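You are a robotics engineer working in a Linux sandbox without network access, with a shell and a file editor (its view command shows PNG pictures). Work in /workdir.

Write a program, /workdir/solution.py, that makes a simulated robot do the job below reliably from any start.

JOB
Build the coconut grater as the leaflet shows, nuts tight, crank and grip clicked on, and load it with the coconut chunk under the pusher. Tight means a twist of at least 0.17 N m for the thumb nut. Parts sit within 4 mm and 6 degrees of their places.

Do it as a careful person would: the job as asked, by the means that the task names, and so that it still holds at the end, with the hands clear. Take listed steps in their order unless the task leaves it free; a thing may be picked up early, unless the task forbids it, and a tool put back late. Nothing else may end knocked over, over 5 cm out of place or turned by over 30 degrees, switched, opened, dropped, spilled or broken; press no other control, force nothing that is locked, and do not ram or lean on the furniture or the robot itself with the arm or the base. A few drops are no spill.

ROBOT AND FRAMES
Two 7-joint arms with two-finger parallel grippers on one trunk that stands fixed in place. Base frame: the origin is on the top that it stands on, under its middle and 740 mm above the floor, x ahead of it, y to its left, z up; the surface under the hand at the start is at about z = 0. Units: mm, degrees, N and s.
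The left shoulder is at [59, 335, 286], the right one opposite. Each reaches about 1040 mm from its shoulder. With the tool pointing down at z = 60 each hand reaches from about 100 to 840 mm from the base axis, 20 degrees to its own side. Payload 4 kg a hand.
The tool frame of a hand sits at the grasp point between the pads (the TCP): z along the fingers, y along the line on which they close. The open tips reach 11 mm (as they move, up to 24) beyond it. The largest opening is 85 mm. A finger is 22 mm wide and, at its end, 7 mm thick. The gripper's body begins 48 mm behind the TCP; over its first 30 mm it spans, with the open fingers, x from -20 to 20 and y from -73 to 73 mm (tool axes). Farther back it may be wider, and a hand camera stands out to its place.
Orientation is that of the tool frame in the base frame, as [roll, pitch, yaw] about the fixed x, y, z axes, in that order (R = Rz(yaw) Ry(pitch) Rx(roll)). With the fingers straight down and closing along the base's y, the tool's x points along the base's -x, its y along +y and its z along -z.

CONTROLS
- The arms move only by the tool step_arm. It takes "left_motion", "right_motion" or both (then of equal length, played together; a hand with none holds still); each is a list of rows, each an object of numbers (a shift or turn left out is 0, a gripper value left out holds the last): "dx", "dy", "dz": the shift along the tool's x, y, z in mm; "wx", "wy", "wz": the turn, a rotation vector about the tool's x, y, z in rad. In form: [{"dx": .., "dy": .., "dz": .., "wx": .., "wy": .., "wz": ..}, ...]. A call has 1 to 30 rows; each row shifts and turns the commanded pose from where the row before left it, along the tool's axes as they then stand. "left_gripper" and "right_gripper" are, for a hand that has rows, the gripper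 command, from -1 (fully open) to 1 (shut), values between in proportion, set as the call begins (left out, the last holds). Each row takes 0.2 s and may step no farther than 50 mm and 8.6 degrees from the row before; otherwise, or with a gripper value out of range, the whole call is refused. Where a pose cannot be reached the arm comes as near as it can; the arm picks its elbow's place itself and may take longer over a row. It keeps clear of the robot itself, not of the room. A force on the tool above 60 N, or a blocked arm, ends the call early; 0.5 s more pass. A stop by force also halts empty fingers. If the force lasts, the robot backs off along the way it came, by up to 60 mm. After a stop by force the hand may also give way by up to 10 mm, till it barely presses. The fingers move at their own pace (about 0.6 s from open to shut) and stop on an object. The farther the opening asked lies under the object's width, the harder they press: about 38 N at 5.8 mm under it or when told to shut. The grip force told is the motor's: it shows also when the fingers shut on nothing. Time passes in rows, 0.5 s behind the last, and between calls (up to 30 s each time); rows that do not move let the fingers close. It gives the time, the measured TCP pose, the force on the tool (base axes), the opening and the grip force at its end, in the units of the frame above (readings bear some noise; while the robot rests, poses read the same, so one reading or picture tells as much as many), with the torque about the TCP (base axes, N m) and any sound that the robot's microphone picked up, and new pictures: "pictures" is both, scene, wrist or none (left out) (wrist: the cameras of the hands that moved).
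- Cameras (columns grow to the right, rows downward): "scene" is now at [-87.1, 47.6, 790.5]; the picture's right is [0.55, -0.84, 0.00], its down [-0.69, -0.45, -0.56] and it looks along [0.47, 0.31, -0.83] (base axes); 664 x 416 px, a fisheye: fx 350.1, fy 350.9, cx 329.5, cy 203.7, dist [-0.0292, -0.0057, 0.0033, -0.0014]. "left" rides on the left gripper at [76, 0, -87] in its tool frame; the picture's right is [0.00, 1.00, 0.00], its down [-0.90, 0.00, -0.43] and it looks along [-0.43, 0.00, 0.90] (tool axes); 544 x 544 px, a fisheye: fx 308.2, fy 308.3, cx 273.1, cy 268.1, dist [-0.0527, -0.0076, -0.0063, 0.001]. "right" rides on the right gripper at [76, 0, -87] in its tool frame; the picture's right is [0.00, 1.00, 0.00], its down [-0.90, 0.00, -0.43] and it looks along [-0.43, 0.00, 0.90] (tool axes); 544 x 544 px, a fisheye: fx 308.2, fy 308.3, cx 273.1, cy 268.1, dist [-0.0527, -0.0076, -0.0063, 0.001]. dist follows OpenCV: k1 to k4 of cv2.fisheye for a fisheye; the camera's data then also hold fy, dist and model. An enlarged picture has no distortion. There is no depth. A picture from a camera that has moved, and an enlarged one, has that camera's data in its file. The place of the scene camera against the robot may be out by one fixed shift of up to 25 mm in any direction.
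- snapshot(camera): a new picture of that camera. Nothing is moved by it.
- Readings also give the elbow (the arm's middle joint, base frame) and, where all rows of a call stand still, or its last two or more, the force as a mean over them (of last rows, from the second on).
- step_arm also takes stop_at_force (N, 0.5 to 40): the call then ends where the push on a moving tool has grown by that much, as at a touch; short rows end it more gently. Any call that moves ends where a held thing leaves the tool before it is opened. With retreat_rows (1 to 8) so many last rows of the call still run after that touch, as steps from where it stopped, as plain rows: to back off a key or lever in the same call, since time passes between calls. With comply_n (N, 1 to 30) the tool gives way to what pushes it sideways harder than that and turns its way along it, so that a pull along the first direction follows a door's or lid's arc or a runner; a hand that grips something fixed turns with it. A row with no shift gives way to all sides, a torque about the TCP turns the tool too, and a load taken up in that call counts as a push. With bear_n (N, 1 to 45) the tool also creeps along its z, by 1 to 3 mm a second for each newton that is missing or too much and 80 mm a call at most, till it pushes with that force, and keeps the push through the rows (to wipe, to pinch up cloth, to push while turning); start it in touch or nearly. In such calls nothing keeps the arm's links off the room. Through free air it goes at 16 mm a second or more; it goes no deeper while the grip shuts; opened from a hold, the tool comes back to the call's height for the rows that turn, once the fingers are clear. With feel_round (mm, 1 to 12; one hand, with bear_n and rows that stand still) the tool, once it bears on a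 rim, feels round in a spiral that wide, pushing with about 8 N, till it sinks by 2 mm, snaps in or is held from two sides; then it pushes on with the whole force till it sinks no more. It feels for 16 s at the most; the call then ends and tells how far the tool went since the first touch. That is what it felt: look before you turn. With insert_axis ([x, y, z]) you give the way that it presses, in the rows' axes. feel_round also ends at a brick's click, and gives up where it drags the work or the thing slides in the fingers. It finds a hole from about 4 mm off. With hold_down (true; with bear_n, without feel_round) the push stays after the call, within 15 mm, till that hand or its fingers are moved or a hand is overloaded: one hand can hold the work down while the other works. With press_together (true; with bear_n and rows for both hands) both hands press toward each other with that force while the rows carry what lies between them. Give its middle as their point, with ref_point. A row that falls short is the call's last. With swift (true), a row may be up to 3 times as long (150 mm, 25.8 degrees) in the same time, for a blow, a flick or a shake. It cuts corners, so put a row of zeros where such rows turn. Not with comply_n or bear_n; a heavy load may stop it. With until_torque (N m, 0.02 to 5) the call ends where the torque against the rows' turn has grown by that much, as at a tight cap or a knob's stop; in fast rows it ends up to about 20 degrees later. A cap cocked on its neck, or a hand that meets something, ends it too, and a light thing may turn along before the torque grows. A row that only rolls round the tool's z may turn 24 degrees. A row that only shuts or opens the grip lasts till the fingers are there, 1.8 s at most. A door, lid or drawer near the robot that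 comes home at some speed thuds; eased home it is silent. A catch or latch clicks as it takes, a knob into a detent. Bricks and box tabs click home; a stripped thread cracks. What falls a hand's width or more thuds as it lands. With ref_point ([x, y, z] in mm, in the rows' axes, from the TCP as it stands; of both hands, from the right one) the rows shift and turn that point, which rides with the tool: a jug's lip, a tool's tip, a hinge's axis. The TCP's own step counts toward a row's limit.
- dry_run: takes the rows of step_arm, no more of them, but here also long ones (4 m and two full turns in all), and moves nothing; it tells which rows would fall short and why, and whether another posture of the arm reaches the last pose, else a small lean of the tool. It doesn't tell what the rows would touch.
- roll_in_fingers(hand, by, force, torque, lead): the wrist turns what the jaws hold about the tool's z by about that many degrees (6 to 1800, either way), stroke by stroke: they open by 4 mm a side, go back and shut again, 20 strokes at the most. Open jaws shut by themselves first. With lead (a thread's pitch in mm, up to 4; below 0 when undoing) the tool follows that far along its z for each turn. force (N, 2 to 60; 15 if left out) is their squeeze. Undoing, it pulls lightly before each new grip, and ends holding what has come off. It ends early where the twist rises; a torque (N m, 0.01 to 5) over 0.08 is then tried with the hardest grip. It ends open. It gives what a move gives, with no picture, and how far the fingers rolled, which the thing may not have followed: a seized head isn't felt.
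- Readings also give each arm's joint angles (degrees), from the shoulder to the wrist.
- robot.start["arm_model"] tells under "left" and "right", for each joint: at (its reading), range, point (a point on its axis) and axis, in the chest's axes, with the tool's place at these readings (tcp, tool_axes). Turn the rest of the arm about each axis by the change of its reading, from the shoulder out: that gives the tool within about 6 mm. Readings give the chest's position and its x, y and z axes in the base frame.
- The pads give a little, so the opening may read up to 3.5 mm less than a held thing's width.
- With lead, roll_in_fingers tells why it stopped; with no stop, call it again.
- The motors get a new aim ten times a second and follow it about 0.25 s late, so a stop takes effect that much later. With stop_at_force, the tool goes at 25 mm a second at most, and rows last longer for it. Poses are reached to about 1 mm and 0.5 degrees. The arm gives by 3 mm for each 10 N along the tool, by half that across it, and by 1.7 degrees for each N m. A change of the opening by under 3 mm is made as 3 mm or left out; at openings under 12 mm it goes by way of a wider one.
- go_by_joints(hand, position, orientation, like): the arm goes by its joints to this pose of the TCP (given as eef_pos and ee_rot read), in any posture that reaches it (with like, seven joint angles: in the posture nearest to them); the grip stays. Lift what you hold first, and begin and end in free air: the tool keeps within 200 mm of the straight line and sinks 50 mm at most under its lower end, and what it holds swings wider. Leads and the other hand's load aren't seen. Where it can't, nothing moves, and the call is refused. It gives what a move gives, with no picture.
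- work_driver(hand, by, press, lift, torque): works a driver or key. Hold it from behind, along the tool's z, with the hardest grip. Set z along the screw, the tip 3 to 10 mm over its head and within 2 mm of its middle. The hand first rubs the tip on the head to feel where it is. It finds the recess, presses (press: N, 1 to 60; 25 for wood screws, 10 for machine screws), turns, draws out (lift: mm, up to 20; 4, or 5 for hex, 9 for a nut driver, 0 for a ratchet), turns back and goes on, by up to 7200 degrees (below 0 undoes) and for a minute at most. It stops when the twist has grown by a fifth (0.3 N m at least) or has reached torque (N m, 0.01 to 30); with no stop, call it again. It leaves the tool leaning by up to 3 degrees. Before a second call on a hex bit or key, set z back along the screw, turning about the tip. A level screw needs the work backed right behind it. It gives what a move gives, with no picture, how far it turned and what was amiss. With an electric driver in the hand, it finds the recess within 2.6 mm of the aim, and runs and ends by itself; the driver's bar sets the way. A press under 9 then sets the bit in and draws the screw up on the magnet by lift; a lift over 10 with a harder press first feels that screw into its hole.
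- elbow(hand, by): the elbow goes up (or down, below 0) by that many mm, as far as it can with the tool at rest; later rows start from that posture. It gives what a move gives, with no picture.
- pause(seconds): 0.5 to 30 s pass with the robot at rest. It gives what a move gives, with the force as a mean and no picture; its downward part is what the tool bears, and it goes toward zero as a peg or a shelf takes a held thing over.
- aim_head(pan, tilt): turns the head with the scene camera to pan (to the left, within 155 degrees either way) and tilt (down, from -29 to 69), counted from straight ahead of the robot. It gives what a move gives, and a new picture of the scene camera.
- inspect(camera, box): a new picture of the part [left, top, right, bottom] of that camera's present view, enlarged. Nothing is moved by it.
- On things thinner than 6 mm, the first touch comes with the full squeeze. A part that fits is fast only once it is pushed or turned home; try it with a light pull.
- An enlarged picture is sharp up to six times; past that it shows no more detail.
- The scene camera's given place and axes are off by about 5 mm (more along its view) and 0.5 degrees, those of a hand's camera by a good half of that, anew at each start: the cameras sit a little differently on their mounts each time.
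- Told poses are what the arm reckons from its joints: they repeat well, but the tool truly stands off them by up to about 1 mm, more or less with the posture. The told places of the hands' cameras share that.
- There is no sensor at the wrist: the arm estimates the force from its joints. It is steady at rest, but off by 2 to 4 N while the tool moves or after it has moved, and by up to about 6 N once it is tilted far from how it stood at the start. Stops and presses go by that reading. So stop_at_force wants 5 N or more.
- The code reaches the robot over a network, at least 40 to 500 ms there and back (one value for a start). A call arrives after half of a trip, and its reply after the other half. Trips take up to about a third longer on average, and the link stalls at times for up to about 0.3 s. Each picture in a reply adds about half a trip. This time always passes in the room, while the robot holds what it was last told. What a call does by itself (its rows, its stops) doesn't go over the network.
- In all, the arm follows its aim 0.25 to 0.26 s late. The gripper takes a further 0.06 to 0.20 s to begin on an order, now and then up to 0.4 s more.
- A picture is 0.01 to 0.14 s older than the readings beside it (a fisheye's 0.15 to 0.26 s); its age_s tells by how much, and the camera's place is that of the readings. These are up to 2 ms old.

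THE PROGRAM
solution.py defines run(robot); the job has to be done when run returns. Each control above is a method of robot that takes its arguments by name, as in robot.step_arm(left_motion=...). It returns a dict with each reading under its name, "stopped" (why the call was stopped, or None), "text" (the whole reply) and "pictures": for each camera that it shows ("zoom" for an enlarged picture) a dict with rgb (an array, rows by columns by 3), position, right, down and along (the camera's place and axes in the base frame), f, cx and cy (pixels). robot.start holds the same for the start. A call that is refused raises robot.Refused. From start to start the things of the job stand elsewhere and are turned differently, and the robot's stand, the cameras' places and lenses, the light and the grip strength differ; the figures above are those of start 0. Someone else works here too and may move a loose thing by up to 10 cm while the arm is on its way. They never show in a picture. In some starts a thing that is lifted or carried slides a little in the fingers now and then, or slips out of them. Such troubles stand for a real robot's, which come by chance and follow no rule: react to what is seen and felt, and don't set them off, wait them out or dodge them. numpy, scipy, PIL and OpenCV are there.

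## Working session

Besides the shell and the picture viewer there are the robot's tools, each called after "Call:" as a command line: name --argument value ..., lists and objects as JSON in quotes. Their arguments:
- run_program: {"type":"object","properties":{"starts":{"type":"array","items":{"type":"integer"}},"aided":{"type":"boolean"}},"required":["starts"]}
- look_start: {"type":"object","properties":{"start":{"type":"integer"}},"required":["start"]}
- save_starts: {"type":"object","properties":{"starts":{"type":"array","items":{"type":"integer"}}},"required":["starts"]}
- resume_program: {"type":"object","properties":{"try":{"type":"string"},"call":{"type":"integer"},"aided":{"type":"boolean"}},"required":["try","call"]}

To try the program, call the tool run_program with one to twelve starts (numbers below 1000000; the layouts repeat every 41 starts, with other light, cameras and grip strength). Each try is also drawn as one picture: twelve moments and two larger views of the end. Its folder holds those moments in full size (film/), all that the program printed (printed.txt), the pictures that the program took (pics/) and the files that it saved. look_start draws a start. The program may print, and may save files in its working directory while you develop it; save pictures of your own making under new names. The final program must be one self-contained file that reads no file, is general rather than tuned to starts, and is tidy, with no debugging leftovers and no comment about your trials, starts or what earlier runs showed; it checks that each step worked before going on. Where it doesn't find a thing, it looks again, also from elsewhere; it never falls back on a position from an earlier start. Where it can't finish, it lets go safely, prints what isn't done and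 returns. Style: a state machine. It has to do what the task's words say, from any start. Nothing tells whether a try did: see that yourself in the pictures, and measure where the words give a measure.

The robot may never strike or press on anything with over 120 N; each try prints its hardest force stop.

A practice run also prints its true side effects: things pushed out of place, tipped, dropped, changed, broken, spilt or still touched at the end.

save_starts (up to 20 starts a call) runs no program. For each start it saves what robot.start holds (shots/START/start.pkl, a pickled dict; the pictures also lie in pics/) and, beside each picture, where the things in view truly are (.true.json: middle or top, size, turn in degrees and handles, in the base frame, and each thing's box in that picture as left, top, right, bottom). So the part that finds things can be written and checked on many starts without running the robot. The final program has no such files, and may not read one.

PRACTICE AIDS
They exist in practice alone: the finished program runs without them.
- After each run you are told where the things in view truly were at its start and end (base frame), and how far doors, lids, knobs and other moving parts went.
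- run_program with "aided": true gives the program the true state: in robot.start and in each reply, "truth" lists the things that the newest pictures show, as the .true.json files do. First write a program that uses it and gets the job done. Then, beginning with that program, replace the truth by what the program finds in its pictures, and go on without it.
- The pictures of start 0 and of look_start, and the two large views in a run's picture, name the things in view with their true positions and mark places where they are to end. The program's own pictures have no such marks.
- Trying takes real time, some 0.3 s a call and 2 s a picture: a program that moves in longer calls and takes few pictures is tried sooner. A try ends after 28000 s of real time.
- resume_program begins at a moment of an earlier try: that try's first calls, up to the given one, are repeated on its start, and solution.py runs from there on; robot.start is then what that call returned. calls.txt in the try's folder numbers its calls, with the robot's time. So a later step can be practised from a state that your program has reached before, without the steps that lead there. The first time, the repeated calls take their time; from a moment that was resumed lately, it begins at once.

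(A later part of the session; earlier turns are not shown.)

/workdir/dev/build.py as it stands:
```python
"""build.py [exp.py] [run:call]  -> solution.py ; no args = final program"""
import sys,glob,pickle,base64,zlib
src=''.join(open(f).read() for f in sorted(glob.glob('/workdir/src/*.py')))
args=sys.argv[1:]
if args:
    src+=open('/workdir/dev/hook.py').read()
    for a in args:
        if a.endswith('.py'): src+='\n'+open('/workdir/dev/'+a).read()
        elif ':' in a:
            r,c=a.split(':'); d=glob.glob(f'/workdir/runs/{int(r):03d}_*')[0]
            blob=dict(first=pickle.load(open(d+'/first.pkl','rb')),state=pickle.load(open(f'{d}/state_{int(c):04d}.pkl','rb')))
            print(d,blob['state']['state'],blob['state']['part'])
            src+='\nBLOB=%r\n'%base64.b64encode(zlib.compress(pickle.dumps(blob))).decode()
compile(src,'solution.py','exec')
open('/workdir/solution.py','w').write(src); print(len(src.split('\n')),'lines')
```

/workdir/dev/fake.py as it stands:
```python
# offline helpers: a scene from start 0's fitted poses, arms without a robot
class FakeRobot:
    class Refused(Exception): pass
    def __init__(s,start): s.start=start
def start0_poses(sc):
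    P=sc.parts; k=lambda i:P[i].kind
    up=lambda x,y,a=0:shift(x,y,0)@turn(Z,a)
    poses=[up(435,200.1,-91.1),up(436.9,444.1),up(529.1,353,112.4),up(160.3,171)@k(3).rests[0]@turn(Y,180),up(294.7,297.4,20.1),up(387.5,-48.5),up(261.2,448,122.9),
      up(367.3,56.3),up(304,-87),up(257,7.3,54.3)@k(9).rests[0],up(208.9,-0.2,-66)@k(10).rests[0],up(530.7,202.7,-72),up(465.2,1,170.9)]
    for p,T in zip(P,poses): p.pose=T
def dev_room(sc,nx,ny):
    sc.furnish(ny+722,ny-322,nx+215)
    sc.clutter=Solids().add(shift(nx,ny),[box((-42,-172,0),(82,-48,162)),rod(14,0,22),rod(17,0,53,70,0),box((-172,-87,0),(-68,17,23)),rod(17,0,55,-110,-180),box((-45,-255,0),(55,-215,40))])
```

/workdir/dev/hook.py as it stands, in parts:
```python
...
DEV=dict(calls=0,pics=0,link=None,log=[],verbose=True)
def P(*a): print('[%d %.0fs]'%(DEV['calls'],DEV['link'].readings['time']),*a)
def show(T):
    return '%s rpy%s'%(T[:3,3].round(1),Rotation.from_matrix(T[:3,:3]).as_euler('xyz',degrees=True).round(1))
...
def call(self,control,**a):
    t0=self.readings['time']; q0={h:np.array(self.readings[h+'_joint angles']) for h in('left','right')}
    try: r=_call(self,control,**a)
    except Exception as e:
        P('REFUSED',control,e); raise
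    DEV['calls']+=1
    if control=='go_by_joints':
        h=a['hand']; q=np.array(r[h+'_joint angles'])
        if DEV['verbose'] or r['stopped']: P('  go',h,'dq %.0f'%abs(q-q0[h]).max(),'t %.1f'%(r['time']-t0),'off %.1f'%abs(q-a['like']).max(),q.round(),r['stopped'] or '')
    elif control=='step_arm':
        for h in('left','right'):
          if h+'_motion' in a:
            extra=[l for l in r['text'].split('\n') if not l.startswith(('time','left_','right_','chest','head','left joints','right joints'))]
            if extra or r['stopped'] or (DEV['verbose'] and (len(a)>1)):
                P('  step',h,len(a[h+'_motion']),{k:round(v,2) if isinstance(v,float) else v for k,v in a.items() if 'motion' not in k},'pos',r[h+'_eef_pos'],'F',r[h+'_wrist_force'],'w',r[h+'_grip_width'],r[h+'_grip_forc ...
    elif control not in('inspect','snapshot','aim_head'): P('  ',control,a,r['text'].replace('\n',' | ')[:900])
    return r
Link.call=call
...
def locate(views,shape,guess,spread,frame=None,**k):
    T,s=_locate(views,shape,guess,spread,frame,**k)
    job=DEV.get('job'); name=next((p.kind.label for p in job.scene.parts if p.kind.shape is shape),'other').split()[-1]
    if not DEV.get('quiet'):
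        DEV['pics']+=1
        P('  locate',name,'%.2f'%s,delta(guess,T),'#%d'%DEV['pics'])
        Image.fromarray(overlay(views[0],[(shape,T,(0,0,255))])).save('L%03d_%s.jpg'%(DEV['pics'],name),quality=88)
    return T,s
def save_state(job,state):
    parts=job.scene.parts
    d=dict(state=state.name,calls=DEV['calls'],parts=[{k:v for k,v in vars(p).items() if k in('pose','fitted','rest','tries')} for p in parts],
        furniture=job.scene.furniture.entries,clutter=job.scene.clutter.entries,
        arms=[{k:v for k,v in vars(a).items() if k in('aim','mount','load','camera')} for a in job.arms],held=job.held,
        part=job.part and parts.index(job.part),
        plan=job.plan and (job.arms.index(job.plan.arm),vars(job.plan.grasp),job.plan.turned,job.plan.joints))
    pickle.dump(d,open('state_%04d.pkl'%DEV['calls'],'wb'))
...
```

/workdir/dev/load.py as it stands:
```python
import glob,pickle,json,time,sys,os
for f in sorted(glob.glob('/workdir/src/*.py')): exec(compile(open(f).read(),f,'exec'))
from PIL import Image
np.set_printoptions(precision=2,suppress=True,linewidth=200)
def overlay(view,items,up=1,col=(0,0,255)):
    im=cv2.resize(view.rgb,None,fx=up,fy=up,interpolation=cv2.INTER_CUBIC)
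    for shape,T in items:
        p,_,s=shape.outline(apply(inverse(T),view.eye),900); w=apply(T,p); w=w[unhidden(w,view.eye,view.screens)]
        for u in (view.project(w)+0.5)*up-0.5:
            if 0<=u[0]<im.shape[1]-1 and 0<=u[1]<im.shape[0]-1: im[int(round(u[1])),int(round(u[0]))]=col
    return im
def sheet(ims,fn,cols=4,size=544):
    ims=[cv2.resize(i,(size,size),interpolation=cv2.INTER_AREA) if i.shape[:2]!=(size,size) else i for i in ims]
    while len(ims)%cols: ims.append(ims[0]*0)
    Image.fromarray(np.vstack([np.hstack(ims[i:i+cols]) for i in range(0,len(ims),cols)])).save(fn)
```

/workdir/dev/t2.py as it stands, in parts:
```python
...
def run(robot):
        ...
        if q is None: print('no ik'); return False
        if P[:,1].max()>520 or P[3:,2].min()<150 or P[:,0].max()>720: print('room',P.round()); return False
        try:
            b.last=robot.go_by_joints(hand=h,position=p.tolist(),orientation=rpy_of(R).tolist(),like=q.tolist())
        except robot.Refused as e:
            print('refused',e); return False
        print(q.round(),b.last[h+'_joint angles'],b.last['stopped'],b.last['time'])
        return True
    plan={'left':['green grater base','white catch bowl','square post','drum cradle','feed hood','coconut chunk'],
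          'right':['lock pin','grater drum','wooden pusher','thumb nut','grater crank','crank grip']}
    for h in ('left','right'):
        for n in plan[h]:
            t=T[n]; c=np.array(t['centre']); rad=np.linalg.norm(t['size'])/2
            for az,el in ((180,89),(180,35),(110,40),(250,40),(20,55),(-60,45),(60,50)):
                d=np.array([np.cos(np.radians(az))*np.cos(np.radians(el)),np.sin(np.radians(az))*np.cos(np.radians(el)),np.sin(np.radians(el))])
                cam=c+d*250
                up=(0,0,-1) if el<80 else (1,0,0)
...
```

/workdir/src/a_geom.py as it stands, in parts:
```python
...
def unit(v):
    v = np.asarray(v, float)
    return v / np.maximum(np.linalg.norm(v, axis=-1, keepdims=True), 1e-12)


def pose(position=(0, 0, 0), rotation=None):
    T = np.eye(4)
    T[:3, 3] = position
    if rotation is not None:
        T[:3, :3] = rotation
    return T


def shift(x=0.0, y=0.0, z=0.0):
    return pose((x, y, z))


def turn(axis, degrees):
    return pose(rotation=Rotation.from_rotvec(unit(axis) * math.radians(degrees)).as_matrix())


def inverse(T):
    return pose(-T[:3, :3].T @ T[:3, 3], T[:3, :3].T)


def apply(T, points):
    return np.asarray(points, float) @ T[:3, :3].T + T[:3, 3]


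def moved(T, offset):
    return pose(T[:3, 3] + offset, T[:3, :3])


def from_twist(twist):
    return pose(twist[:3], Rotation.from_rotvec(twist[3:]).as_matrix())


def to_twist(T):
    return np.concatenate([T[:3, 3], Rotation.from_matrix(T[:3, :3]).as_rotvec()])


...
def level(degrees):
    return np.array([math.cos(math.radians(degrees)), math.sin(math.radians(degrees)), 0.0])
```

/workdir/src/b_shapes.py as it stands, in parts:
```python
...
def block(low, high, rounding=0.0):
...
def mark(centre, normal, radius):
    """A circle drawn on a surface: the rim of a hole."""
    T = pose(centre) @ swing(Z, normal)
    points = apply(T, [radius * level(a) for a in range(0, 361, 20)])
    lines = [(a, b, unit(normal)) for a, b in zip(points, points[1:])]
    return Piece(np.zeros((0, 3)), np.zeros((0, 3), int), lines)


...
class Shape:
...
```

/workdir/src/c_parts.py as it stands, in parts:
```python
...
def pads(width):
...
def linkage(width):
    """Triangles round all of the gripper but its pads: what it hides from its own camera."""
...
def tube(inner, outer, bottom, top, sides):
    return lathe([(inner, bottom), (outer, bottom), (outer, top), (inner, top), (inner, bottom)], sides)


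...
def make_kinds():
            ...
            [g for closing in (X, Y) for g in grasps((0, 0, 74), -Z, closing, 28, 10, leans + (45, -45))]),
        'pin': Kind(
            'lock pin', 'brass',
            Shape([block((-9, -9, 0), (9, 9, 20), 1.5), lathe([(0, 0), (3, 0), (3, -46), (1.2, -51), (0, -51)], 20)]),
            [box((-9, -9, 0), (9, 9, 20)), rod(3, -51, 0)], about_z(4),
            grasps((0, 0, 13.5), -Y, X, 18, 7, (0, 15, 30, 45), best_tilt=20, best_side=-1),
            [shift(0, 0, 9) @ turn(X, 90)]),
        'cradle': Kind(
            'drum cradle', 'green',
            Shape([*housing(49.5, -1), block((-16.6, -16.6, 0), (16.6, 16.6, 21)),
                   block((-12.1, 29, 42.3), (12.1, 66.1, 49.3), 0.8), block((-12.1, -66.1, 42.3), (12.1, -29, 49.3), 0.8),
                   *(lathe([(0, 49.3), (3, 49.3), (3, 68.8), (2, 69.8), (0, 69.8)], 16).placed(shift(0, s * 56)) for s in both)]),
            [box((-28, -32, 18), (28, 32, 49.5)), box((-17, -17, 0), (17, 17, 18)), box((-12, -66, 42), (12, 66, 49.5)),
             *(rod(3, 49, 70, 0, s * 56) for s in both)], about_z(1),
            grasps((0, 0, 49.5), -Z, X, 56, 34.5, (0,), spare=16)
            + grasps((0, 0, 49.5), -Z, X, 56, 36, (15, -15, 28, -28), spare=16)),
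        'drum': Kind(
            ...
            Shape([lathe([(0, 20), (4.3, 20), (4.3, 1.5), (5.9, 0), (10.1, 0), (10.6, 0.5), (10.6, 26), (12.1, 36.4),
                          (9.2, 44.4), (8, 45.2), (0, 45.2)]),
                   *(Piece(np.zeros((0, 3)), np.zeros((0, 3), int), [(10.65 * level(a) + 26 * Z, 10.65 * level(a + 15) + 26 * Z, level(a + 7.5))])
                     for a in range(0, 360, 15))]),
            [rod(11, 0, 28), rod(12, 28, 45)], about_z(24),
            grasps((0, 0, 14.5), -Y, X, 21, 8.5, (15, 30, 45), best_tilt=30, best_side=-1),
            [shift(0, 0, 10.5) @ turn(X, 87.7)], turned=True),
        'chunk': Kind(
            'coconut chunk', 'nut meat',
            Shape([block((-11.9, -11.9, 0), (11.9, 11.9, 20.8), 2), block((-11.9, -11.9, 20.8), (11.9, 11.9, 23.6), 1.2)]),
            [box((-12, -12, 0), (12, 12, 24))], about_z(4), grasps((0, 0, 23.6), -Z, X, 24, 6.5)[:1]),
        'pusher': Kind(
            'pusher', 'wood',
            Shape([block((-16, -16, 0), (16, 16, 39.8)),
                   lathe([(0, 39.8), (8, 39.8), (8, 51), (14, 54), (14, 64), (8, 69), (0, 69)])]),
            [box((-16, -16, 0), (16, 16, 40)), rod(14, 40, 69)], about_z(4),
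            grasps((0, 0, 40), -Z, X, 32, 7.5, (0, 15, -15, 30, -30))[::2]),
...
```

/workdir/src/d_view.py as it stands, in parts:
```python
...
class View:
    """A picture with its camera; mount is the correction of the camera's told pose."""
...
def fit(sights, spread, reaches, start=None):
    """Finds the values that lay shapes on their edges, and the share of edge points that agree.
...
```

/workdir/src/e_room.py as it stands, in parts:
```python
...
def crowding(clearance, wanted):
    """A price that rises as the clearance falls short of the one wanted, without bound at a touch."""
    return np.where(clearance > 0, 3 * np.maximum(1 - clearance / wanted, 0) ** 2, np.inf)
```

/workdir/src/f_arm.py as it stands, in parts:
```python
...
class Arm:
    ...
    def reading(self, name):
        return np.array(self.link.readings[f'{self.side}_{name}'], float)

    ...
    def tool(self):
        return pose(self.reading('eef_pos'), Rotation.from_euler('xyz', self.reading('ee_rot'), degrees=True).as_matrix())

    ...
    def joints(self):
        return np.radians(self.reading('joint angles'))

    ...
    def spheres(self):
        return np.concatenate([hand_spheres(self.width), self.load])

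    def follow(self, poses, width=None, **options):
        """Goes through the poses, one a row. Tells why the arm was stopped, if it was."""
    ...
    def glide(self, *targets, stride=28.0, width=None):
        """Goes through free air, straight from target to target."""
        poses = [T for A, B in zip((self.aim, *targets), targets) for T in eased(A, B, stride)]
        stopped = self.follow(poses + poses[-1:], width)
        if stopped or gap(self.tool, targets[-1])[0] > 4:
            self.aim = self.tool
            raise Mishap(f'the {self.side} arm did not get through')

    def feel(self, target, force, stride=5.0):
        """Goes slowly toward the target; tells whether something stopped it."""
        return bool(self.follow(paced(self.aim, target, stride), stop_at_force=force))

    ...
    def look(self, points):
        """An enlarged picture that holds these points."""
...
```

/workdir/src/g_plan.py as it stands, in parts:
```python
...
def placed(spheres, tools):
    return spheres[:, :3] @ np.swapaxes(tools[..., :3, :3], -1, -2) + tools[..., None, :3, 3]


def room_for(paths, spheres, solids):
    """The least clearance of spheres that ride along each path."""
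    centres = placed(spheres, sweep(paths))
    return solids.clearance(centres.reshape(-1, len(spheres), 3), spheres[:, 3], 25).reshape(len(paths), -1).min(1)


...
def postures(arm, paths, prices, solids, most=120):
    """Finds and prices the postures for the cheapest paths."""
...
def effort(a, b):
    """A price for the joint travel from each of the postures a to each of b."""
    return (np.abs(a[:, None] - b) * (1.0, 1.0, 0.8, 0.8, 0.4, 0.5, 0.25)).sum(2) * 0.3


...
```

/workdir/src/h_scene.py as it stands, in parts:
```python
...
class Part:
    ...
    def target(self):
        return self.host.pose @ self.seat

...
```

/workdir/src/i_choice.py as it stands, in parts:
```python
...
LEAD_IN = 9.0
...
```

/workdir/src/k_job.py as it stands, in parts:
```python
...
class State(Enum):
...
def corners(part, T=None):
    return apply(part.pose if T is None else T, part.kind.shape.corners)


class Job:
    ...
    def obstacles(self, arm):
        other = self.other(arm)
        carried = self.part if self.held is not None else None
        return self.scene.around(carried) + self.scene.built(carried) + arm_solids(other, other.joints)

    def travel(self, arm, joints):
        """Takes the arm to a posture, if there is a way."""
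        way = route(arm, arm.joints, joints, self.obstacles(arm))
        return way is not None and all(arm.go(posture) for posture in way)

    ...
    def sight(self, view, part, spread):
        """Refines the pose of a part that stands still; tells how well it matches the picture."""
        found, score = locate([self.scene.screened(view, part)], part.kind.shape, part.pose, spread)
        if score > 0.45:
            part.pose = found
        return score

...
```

```bash
cd /workdir; grep -n "stop_at_force" runs/007_start0/printed.txt | sed "s/\"[a-z]* joints allow[^\"]*\"//" | cut -c1-330; grep -n REFUSED -B2 runs/007_start0/printed.txt | head -3; cat > dev/t9.py <<'E'
exec(open('/workdir/dev/load.py').read())
V=pickle.load(open('runs/005_start0/views.pkl','rb')); D=pickle.load(open('dev/dims2.pkl','rb'))
K=make_kinds(); sh=K['base'].shape; ims=[]
vs=[]
for v in V:
    if v['name']!='green grater base': continue
    view=View(v['zoom'],D[2][v['h']]); tool=pose(v['p'],v['R']); view.screens=apply(tool,np.concatenate([linkage(85),Shape(pads(85)).triangles]))
    T,s=locate([view],sh,D[1]['base'],(2,2,2,0,0,1)); print(v['az'],v['el'],round(s,2),T[:3,3]); vs.append(view)
    if v['el']<50: ims.append(overlay(view,[(sh,D[1]['base'])],2))
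T,s=locate(vs,sh,D[1]['base'],(2,2,2,0.3,0.3,1)); print(s,T[:3,3])
sheet(ims[:2],'pics/a.jpg',2,1088)
E
python3 dev/t9.py
```

```text
15:[9 26s]   step left 10 {'stop_at_force': 10} pos [436.2, 401.3, 49.3] F [-0.2, 1.3, 0.3] w 22.1 0.0 []
25:[15 42s]   step left 5 {'stop_at_force': 10} pos [457.7, 269.0, 65.1] F [-3.1, 0.3, 5.2] w 5.5 36.3 []
39:[24 56s]   step left 10 {'stop_at_force': 10} pos [530.1, 352.2, 87.2] F [-2.4, 1.7, 1.2] w 42.1 0.1 []
49:[30 67s]   step left 12 {'stop_at_force': 10} pos [434.0, 157.4, 106.4] F [0.4, -1.4, -0.6] w 28.1 37.5 [, "stopped in row 12 (left hand): the force on the tool changed by as much as was asked; the commanded pose now lies on the row's line, as far along as the tool got"]
64:[40 89s]   step right 10 {'stop_at_force': 10} pos [161.1, 183.4, 25.9] F [0.0, 0.3, -1.2] w 32.0 0.1 []
75:[47 109s]   step right 18 {'stop_at_force': 10} pos [400.9, 160.4, 47.2] F [-0.6, -2.0, -1.2] w 0.0 29.2 []
90:[57 130s]   step left 10 {'stop_at_force': 10} pos [292.6, 301.7, 35.3] F [0.4, -0.5, 1.7] w 72.9 0.0 []
100:[63 144s]   step left 8 {'stop_at_force': 10} pos [438.2, 159.9, 135.9] F [1.0, 2.0, 1.9] w 55.9 37.4 [, "stopped in row 8 (left hand): the force on the tool changed by as much as was asked; the commanded pose now lies on the row's line, as far along as the tool got"]
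114:[72 159s]   step left 10 {'stop_at_force': 10} pos [393.7, -40.3, 91.5] F [-3.0, -0.2, 0.4] w 32.4 0.1 []
125:[79 179s]   step left 11 {'stop_at_force': 10} pos [430.6, 102.2, 161.0] F [1.4, 2.2, 6.1] w 12.0 37.5 []
140:[89 195s]   step left 10 {'stop_at_force': 10} pos [263.0, 443.6, 73.8] F [0.9, 0.8, 2.4] w 55.7 0.0 []
154:[95 210s]   step left 11 {'stop_at_force': 10} pos [434.2, 164.9, 224.3] F [-1.2, 0.5, 2.0] w 42.1 37.1 []
169:[105 227s]   step left 10 {'stop_at_force': 10} pos [366.4, 57.1, 34.0] F [0.0, 0.7, -0.9] w 38.4 0.0 []
142-[91 199s]   step left 8 {} pos [262.9, 443.7, 210.4] F [-0.3, -0.3, -1.0] w 42.1 37.1 ["left joints allow a turn about the tool's z of: [140.0, -220.0]"]
143-[91 199s] CARRY feed hood
144:[91 199s] REFUSED go_by_joints it found no way there; nothing moved
180 89 0.89 [434.7  200.34   1.07]
180 35 0.81 [435.38 199.54  -0.04]
110 40 0.72 [435.   199.48  -0.01]
250 40 0.78 [434.88 200.83   0.66]
20 55 0.77 [434.67 199.86   0.6 ]
-60 45 0.81 [434.72 200.21   0.08]
60 50 0.76 [435.02 200.12   0.69]
0.7344579696655273 [434.84 199.96   0.6 ]
```

View /workdir/pics/a.jpg

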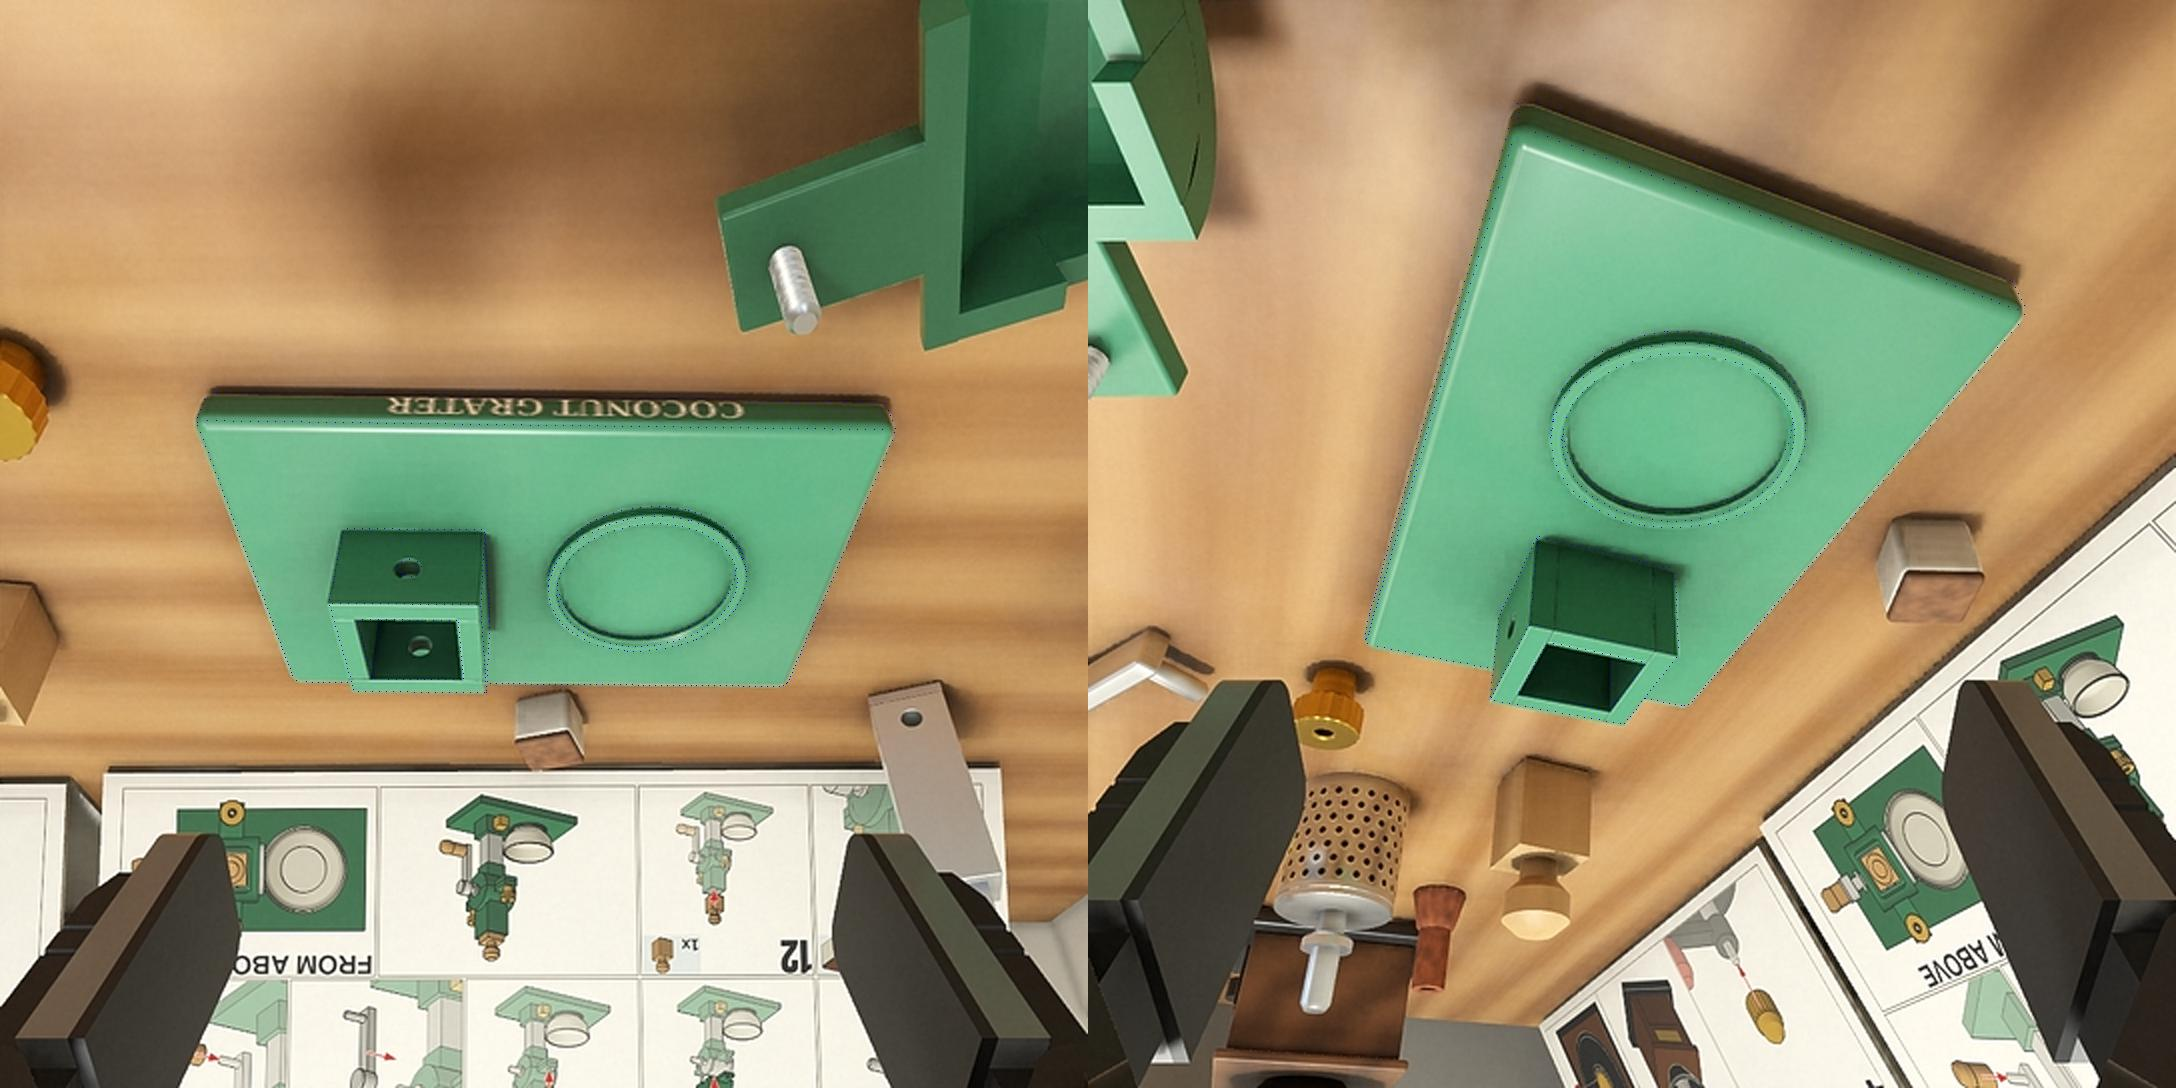

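```bash
cd /workdir; cat > dev/t10.py <<'E'
exec(open('/workdir/dev/load.py').read())
V=pickle.load(open('runs/005_start0/views.pkl','rb')); D=pickle.load(open('dev/dims2.pkl','rb'))
print(np.degrees(to_twist(D[2]['left'])[3:]),np.degrees(to_twist(D[2]['right'])[3:]))
K=make_kinds()
names={'green grater base':'base','white catch bowl':'bowl','square post':'post','drum cradle':'cradle','feed hood':'hood','coconut chunk':'chunk'}
def mk(dz):
    return Shape([block((-95,-60,0),(95,60,14+dz),3),tube(14.5,21.5,14+dz,44+dz,4).placed(shift(40)),tube(29,31.8,14+dz,18.2+dz,32).placed(shift(-33)),*(mark((40,s*21.5,30+dz),s*Y,3.5) for s in(1,-1))])
for v in V:
    if v['name'] in names and v['h']=='left':
        view=View(v['zoom']); print(v['name'][-6:],v['az'],v['el'],round(np.linalg.norm(view.eye-D[1][names[v['name']]][:3,3])),round(view.focal[0]),end=' | ')
print()
for dz in (0,2):
  for use in (['base'],['post','cradle','hood','chunk'],['base','post','cradle','hood','chunk']):
    K['base'].shape=mk(dz); sights=[]
    for v in V:
        n=names.get(v['name'])
        if n not in use or v['h']!='left': continue
        view=View(v['zoom']); tool=pose(v['p'],v['R']); view.screens=apply(tool,np.concatenate([linkage(85),Shape(pads(85)).triangles]))
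        i=6+3*use.index(n)
        def place(x,view=view,n=n,i=i): return view.told@inverse(from_twist(x[:6]))@inverse(view.told)@D[1][n]@from_twist([x[i],x[i+1],0,0,0,x[i+2]])
        sights.append((view,K[n].shape,place))
    x0=np.zeros(6+3*len(use)); x0[:6]=to_twist(D[2]['left'])
    x,s=fit(sights,[3,3,3,.01,.01,.01]+[2,2,.02]*len(use),[3,2,2,1.4,1,1,.7,.7],x0)
    print(dz,use,round(s,3),x[:3],np.degrees(x[3:6]),[(D[1][n]@shift(*x[6+3*k:8+3*k]))[:2,3] for k,n in enumerate(use)][:2])
E
python3 dev/t10.py
```

```text
[-0.04  0.11 -0.05] [ 0.09 -0.08 -0.05]
r base 180 89 302 455 | r base 180 35 290 423 | r base 110 40 265 454 | r base 250 40 265 455 | r base 20 55 269 454 | r base -60 45 266 454 | r base 60 50 268 456 | h bowl 180 89 301 947 | h bowl 180 35 300 898 | h bowl 250 40 264 945 | h bowl 20 55 267 945 | h bowl -60 45 265 952 | e post 180 89 331 1140 | e post 180 35 282 1149 | e post 250 40 285 1140 | e post -60 45 288 1149 | e post 60 50 291 1140 | cradle 180 89 352 741 | cradle 110 40 274 741 | cradle 250 40 273 740 | cradle 20 55 279 737 | cradle -60 45 276 737 | cradle 60 50 277 741 | d hood 180 89 328 715 | d hood 180 35 331 652 | d hood 20 55 320 506 | d hood -60 45 278 720 |  chunk 180 89 292 1791 |  chunk 180 35 256 1791 |  chunk 110 40 257 1791 |  chunk 250 40 258 1791 |  chunk -60 45 258 1791 |  chunk 60 50 259 1791 | 
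0 ['base'] 0.714 [ 0.42 -0.19  1.75] [-0.15  0.14  0.05] [array([434.87, 199.88])]
0 ['post', 'cradle', 'hood', 'chunk'] 0.843 [1.34 1.83 1.65] [ 0.17 -0.09  0.11] [array([529.17, 353.23]), array([294.64, 297.6 ])]
0 ['base', 'post', 'cradle', 'hood', 'chunk'] 0.767 [1.28 1.25 1.81] [ 0.09 -0.07  0.11] [array([434.8 , 199.88]), array([529.3, 353.2])]
2 ['base'] 0.662 [ 0.41  1.09 -0.13] [-0.16  0.14  0.12] [array([434.71, 199.92])]
2 ['post', 'cradle', 'hood', 'chunk'] 0.843 [1.34 1.83 1.65] [ 0.17 -0.09  0.11] [array([529.17, 353.23]), array([294.64, 297.6 ])]
2 ['base', 'post', 'cradle', 'hood', 'chunk'] 0.748 [0.51 2.39 0.53] [0.26 0.1  0.07] [array([434.9 , 200.06]), array([529.  , 353.24])]
```

```bash
cd /workdir; cat > dev/e2.py <<'E'
def camera_at(arm,eye,target,up=Z):
    a=unit(np.subtract(target,eye)); d=unit(-(up-a*(a@up))); C=pose(eye,np.column_stack([np.cross(d,a),d,a]))
    return C@inverse(arm.camera)
def reach(job,arm,tools):
    paths=np.array([[T] for T in tools]); sol=job.obstacles(arm)
    c=room_for(np.concatenate([paths,paths],1),arm.spheres(),sol)
    ps=postures(arm,paths,crowding(c,20),sol)
    tot=ps.price+effort(arm.joints[None],ps.first)[0]
    for k in np.argsort(tot)[:4]:
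        if job.travel(arm,ps.first[k]): return True
    P('cannot reach'); return False
class DevJob(Job):
    def resumed(self,st):
        part,arm=self.part,self.arm
        home=part.target@self.plan.turned@inverse(self.held)
        P('home',show(home))
        arm.glide(moved(home,-part.inward*(part.travel+LEAD_IN)))
        arm.feel(moved(home,part.inward*-5),6,2)
        P('above home',arm.tool[2,3]-home[2,3],arm.force)
        def nut():
            part.pose=part.target@shift(0,0,self.h)
            v=arm.look(corners(part)); self.held=None
            s=self.sight(v,part,(1,1,3,0,0,0)); self.h=part.pose[2,3]-part.target[2,3]
            P('nut above seat %.1f'%self.h,'tool',arm.tool[2,3]-home[2,3],'j7',np.degrees(arm.joints[6]),arm.force)
        self.h=arm.tool[2,3]-home[2,3]
        for by in (60,120,360,720):
            self.link.call('roll_in_fingers',hand='left',by=by,force=15,lead=1.0,torque=0.2); nut()
        save_state(self,State.FINISH)
        r=self.arms[1]; log=[]
        B=self.scene.parts[0].pose
        for az,el,tz in ((-90,25,50),(-45,25,50),(-10,30,70),(-60,15,130)):
            t=apply(B,(40,0,tz)); eye=t+230*(B[:3,:3]@(level(az)*math.cos(math.radians(el)))+Z*math.sin(math.radians(el)))
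            if reach(self,r,[camera_at(r,eye,t),camera_at(r,eye,t,-Z)]):
                r.follow([r.aim]*2,85)
                v=r.look(t+70*np.array([X,-X,Y,-Y,Z,-Z])); v.cache={}; log.append(vars(v))
        pickle.dump(log,open('views.pkl','wb'))
        return State.DONE
E
python3 dev/build.py fake.py e2.py 7:109
```

```text
/workdir/runs/007_start0 INSERT 7
1545 lines
```

Call:
resume_program --try "runs/007_start0" --call 109

```text
start 0: the program ran to its end; ended at 251 s after 10 calls; force stops 0; side effects: grater hood is still touched; picture: runs/008_start0/film.png
truly, at the start (base frame, mm): green grater base middle [435.0, 199.0, 23.0], turned -91.0 degrees; white catch bowl middle [437.0, 444.0, 21.0], turned -155.0 degrees; square post middle [529.0, 353.0, 51.0], turned 112.0 degrees; lock pin middle [160.0, 156.0, 9.0], turned 180.0 degrees; drum cradle middle [295.0, 297.0, 35.0], turned 20.0 degrees; grater drum middle [388.0, -48.0, 46.0], turned 17.0 degrees; feed hood middle [261.0, 448.0, 39.0], turned 123.0 degrees; coconut chunk middle [531.0, 202.0, 12.0], turned -72.0 degrees; wooden pusher middle [465.0, 2.0, 35.0], turned 171.0 degrees; thumb nut middle [304.0, -87.0, 12.0], turned -47.0 degrees; thumb nut middle [367.0, 57.0, 12.0], turned -145.0 degrees; grater crank middle [289.0, 26.0, 11.0], turned 54.0 degrees; crank grip middle [188.0, -9.0, 11.0], turned 24.0 degrees; brass top nut middle [380.0, -170.0, 11.0], turned -90.0 degrees; rusty cone middle [450.0, -170.0, 26.0], turned -90.0 degrees; scrap tin middle [260.0, -205.0, 11.0], turned -90.0 degrees
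truly, at the end (base frame, mm): green grater base middle [435.0, 199.0, 23.0], turned -91.0 degrees; white catch bowl middle [436.0, 233.0, 37.0], turned -6.0 degrees; square post middle [434.0, 158.0, 67.0], turned 89.0 degrees; lock pin middle [159.0, 239.0, 9.0], turned 172.0 degrees; drum cradle middle [435.0, 154.0, 137.0], turned -90.0 degrees; grater drum middle [434.0, 141.0, 150.0], turned -21.0 degrees; feed hood middle [435.0, 148.0, 191.0], turned -90.0 degrees; coconut chunk middle [531.0, 202.0, 12.0], turned -72.0 degrees; wooden pusher middle [465.0, 2.0, 35.0], turned 171.0 degrees; thumb nut middle [304.0, -87.0, 12.0], turned -47.0 degrees; thumb nut middle [253.0, 212.0, 11.0], turned 93.0 degrees; grater crank middle [289.0, 26.0, 11.0], turned 54.0 degrees; crank grip middle [188.0, -9.0, 11.0], turned 24.0 degrees; coconut grater leaflet middle [673.0, 203.0, 133.0], turned -90.0 degrees; new cone middle [270.0, -350.0, 26.0], turned -90.0 degrees; pimento mill middle [400.0, -280.0, 81.0], turned -90.0 degrees
 seat 7.9 tool 8.745629019707877 j7 29.300000000000004 [ 0.3  1.4 -1.1]
[116 248s]    roll_in_fingers {'hand': 'left', 'by': 360, 'force': 15, 'lead': 1.0, 'torque': 0.2} time: 248.0 | left_eef_pos: [378.5, 159.9, 202.3] | left_ee_rot: [179.9, 0.1, -60.8] | left_wrist_force: [0.3, 1.5, -1.1] | left_mean force: [0.3, 1.48, -1.18] | left_wrist_torque: [-0.22, 0.18, -0.18] | left_grip_width: 0.0 | left_grip_force: 29.7 | left_joint angles: [19.0, 15.0, -10.9, 110.5, 3.4, 55.0, 29.3] | left_elbow: [163.0, 300.1, 692.9] | right_eef_pos: [196.5, -328.4, 357.6] | right_ee_rot: [180.0, 0.0, 0.3] | right_wrist_force: [0.0, -1.7, -2.7] | right_mean force: [-0.03, -1.71, -2.62] | right_wrist_torque: [0.28, -0.06, -0.13] | right_grip_width: 32.0 | right_grip_force: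 0.0 | right_joint angles: [-0.2, -25.1, -0.1, 115.0, -0.1, 90.0, 0.4] | right_elbow: [-118.0, -335.1, 667.1] | chest position: [-0.0, -0.1, 285.6] | chest axes: [[1.0, 0.0, 0.0], [0.0, 1.0, 0.0], [0.0, 0.0, 1.0]] | head pan, tilt: [33.1, 56.0] | fingers rolled: 0.0 | strokes: 0 | stopped: the jaws are shut
[117 248s]   locate nut 0.41 d[ 0.4 -0.6 -4. ] r[0. 0. 0.] #3
[117 248s] nut above seat 7.9 tool 8.745629019707877 j7 29.300000000000004 [ 0.3  1.5 -1.1]
[118 250s]    roll_in_fingers {'hand': 'left', 'by': 720, 'force': 15, 'lead': 1.0, 'torque': 0.2} time: 250.4 | left_eef_pos: [378.5, 159.9, 202.3] | left_ee_rot: [179.9, 0.1, -60.8] | left_wrist_force: [0.3, 1.6, -1.1] | left_mean force: [0.31, 1.52, -1.17] | left_wrist_torque: [-0.23, 0.18, -0.19] | left_grip_width: 0.0 | left_grip_force: 29.9 | left_joint angles: [19.0, 15.0, -10.9, 110.5, 3.4, 55.0, 29.3] | left_elbow: [163.0, 300.1, 692.9] | right_eef_pos: [196.5, -328.4, 357.6] | right_ee_rot: [180.0, 0.0, 0.3] | right_wrist_force: [0.0, -1.7, -2.6] | right_mean force: [-0.02, -1.73, -2.63] | right_wrist_torque: [0.3, -0.08, -0.13] | right_grip_width: 32.0 | right_grip_force: 0.0 | right_joint angles: [-0.2, -25.1, -0.1, 115.0, -0.1, 90.0, 0.4] | right_elbow: [-118.0, -335.1, 667.1] | chest position: [-0.0, -0.1, 285.6] | chest axes: [[1.0, 0.0, 0.0], [0.0, 1.0, 0.0], [0.0, 0.0, 1.0]] | head pan, tilt: [33.1, 56.0] | fingers rolled: 0.0 | strokes: 0 | stopped: the jaws are shut
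[119 250s]   locate nut 0.42 d[ 0.4 -0.6 -4. ] r[0. 0. 0.] #4
[119 250s] nut above seat 7.9 tool 8.745629019707877 j7 29.300000000000004 [ 0.3  1.6 -1.1]
[119 250s] cannot reach
[119 250s] cannot reach
[119 250s] cannot reach
[119 250s] cannot reach
[119 250s] end; cpu 1 s
```

```bash
cd /workdir; python3 - <<'E'
s=open('dev/hook.py').read()
s=s.replace("""P('  ',control,a,r['text'].replace('\\n',' | ')[:900])""","""
        h=a.get('hand','left')
        P('  ',control,a,'pos',r[h+'_eef_pos'],r[h+'_ee_rot'],'F',r[h+'_wrist_force'],'w',r[h+'_grip_width'],[l for l in r['text'].split('\\n') if not l.startswith(('time','left_','right_','chest','head','left joints','right joints'))])""")
s=s.replace("elif control not in('inspect','snapshot','aim_head'): \n","elif control not in('inspect','snapshot','aim_head'):\n")
open('dev/hook.py','w').write(s)
E
sed 's/| right_eef_pos.*head pan, tilt//; s/left_//g' runs/008_start0/printed.txt | cut -c1-520 | head -9; python3 - <<'E'
exec(open('/workdir/dev/load.py').read())
fs=['007_start0/L028_nut.jpg','007_start0/L029_cradle.jpg','008_start0/L001_nut.jpg','008_start0/L002_nut.jpg','007_start0/L008_post.jpg','007_start0/L004_bowl.jpg','007_start0/L020_drum.jpg','007_start0/L025_cradle.jpg']
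sheet([np.array(Image.open('/workdir/runs/'+f)) for f in fs],'/workdir/pics/a.jpg')
E
```

```text
[109 232s] home [378.5 160.6 193.6] rpy[-179.9    0.1   -0.9]
[111 237s]   step left 9 {'stop_at_force': 6} pos [378.1, 160.1, 201.5] F [0.0, 0.3, 2.8] w 23.7 37.2 ["stopped in row 9 (left hand): the force on the tool changed by as much as was asked; the commanded pose now lies on the row's line, as far along as the tool got"]
[111 237s] above home 7.945629019707866 [0.  0.3 2.8]
[112 243s]    roll_in_fingers {'hand': 'left', 'by': 60, 'force': 15, 'lead': 1.0, 'torque': 0.2} time: 242.8 | eef_pos: [378.5, 159.9, 202.3] | ee_rot: [179.9, 0.1, -60.9] | wrist_force: [0.6, 1.6, -1.2] | mean force: [0.58, 1.64, -0.81] | wrist_torque: [-0.23, 0.2, -0.18] | grip_width: 36.1 | grip_force: 0.5 | joint angles: [19.0, 15.0, -10.9, 110.4, 3.4, 55.0, 29.3] | elbow: [164.0, 299.9, 693.1] : [33.1, 56.0] | heard: thud | fingers rolled: 60.0 | strokes: 1
[113 243s]   locate nut 0.11 d[ 0.6 -0.1 -1.9] r[0. 0. 0.] #1
[113 243s] nut above seat 7.9 tool 8.745629019707877 j7 29.300000000000004 [ 0.6  1.6 -1.2]
[114 246s]    roll_in_fingers {'hand': 'left', 'by': 120, 'force': 15, 'lead': 1.0, 'torque': 0.2} time: 245.6 | eef_pos: [378.5, 159.9, 202.3] | ee_rot: [179.9, 0.1, -60.8] | wrist_force: [0.3, 1.4, -1.1] | mean force: [0.33, 1.5, -1.15] | wrist_torque: [-0.21, 0.18, -0.18] | grip_width: 0.0 | grip_force: 30.1 | joint angles: [19.0, 15.0, -10.9, 110.5, 3.4, 55.0, 29.3] | elbow: [163.0, 300.1, 692.9] : [33.1, 56.0] | fingers rolled: 0.0 | strokes: 0 | stopped: the jaws are shu
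[115 246s]   locate nut 0.40 d[ 0.2 -0.7 -4.1] r[0. 0. 0.] #2
[115 246s] nut above seat 7.9 tool 8.745629019707877 j7 29.300000000000004 [ 0.3  1.4 -1.1]
```

View /workdir/pics/a.jpg

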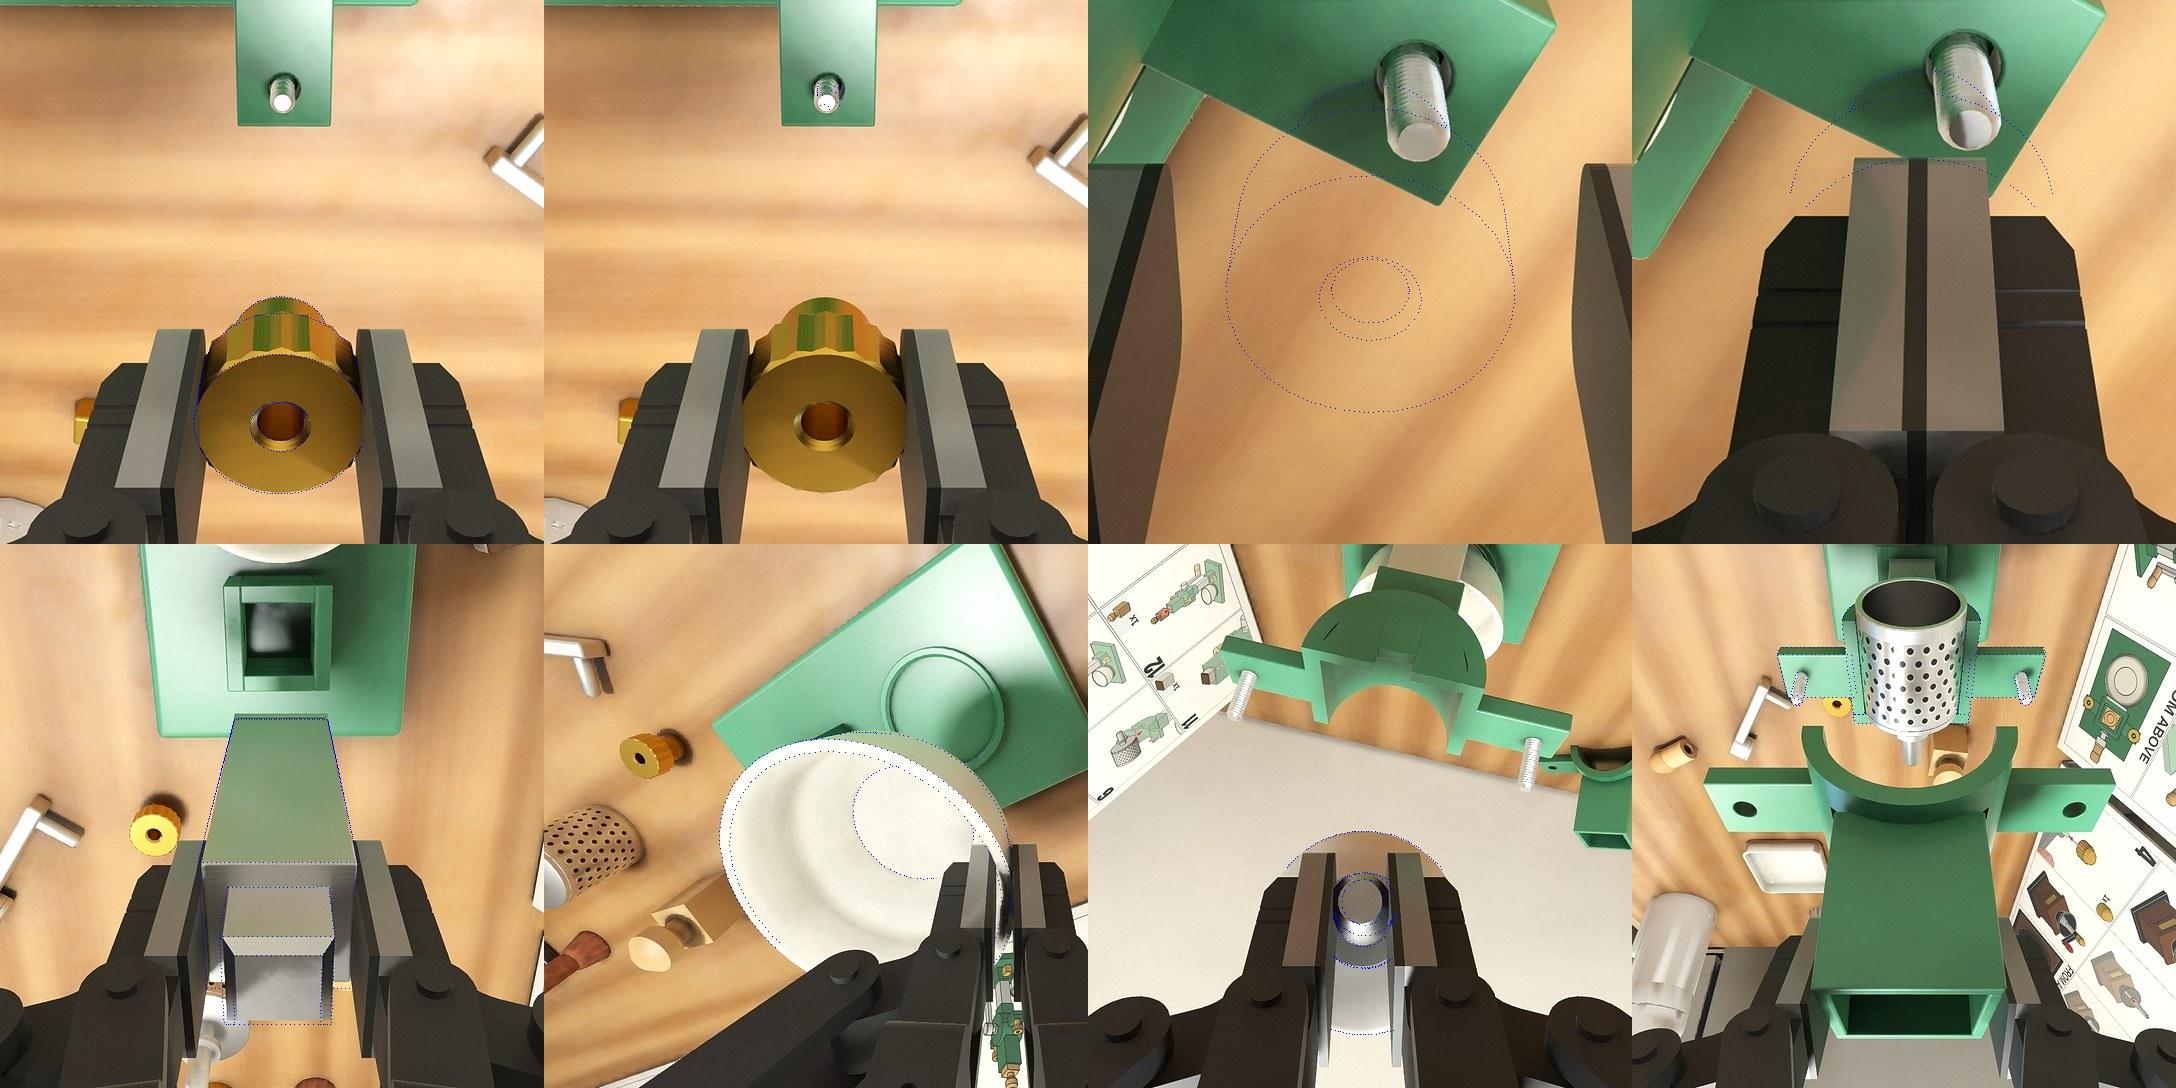

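```bash
cd /workdir; python3 - <<'E'
s=open('dev/e2.py').read()
head=s[:s.index('class DevJob')]
open('dev/util.py','w').write(head)
open('dev/e2.py','w').write('''
class DevJob(Job):
    def resumed(self,st):
        DEV['verbose']=False
        part,arm=self.part,self.arm
        home=part.target@self.plan.turned@inverse(self.held)
        at=lambda a,h:moved(home@turn(Z,a),h*Z)
        arm.glide(at(-28,part.travel+LEAD_IN))
        arm.feel(at(-28,6),6,2)
        self.h=h=arm.tool[2,3]-home[2,3]; P('above home',h,arm.force)
        def nut():
            part.pose=part.target@shift(0,0,self.h)
            v=arm.look(corners(part)); self.held=None
            s=self.sight(v,part,(1,1,2,0,0,0)); self.h=part.pose[2,3]-part.target[2,3]
            P('nut above seat %.1f'%self.h,'tool',arm.tool[2,3]-home[2,3],np.degrees(arm.joints),arm.force)
        h=min(h,7.5)
        for k in range(18):
            t0=arm.reading('wrist_torque')[2]
            st=arm.follow([arm.aim]*2+[at(a,h) for a in(-10,9,28)],21.5,until_torque=0.15)
            P(k,st,'w',arm.width,arm.reading('grip_force'),arm.force,'tq',t0,arm.reading('wrist_torque')[2],'a %.1f'%np.degrees(to_twist(inverse(home)@arm.tool)[5]))
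            if st: break
            if k==2: h=4
            arm.follow([arm.aim]*2+[at(a,h) for a in(9,-10,-28)],31)
            if k%6==5 or k==0: nut()
        save_state(self,State.FINISH); pickle.dump((home,h,self.h),open('nut.pkl','wb'))
        return State.DONE
''')
E
python3 dev/build.py fake.py util.py e2.py 7:109
```

```text
/workdir/runs/007_start0 INSERT 7
1548 lines
```

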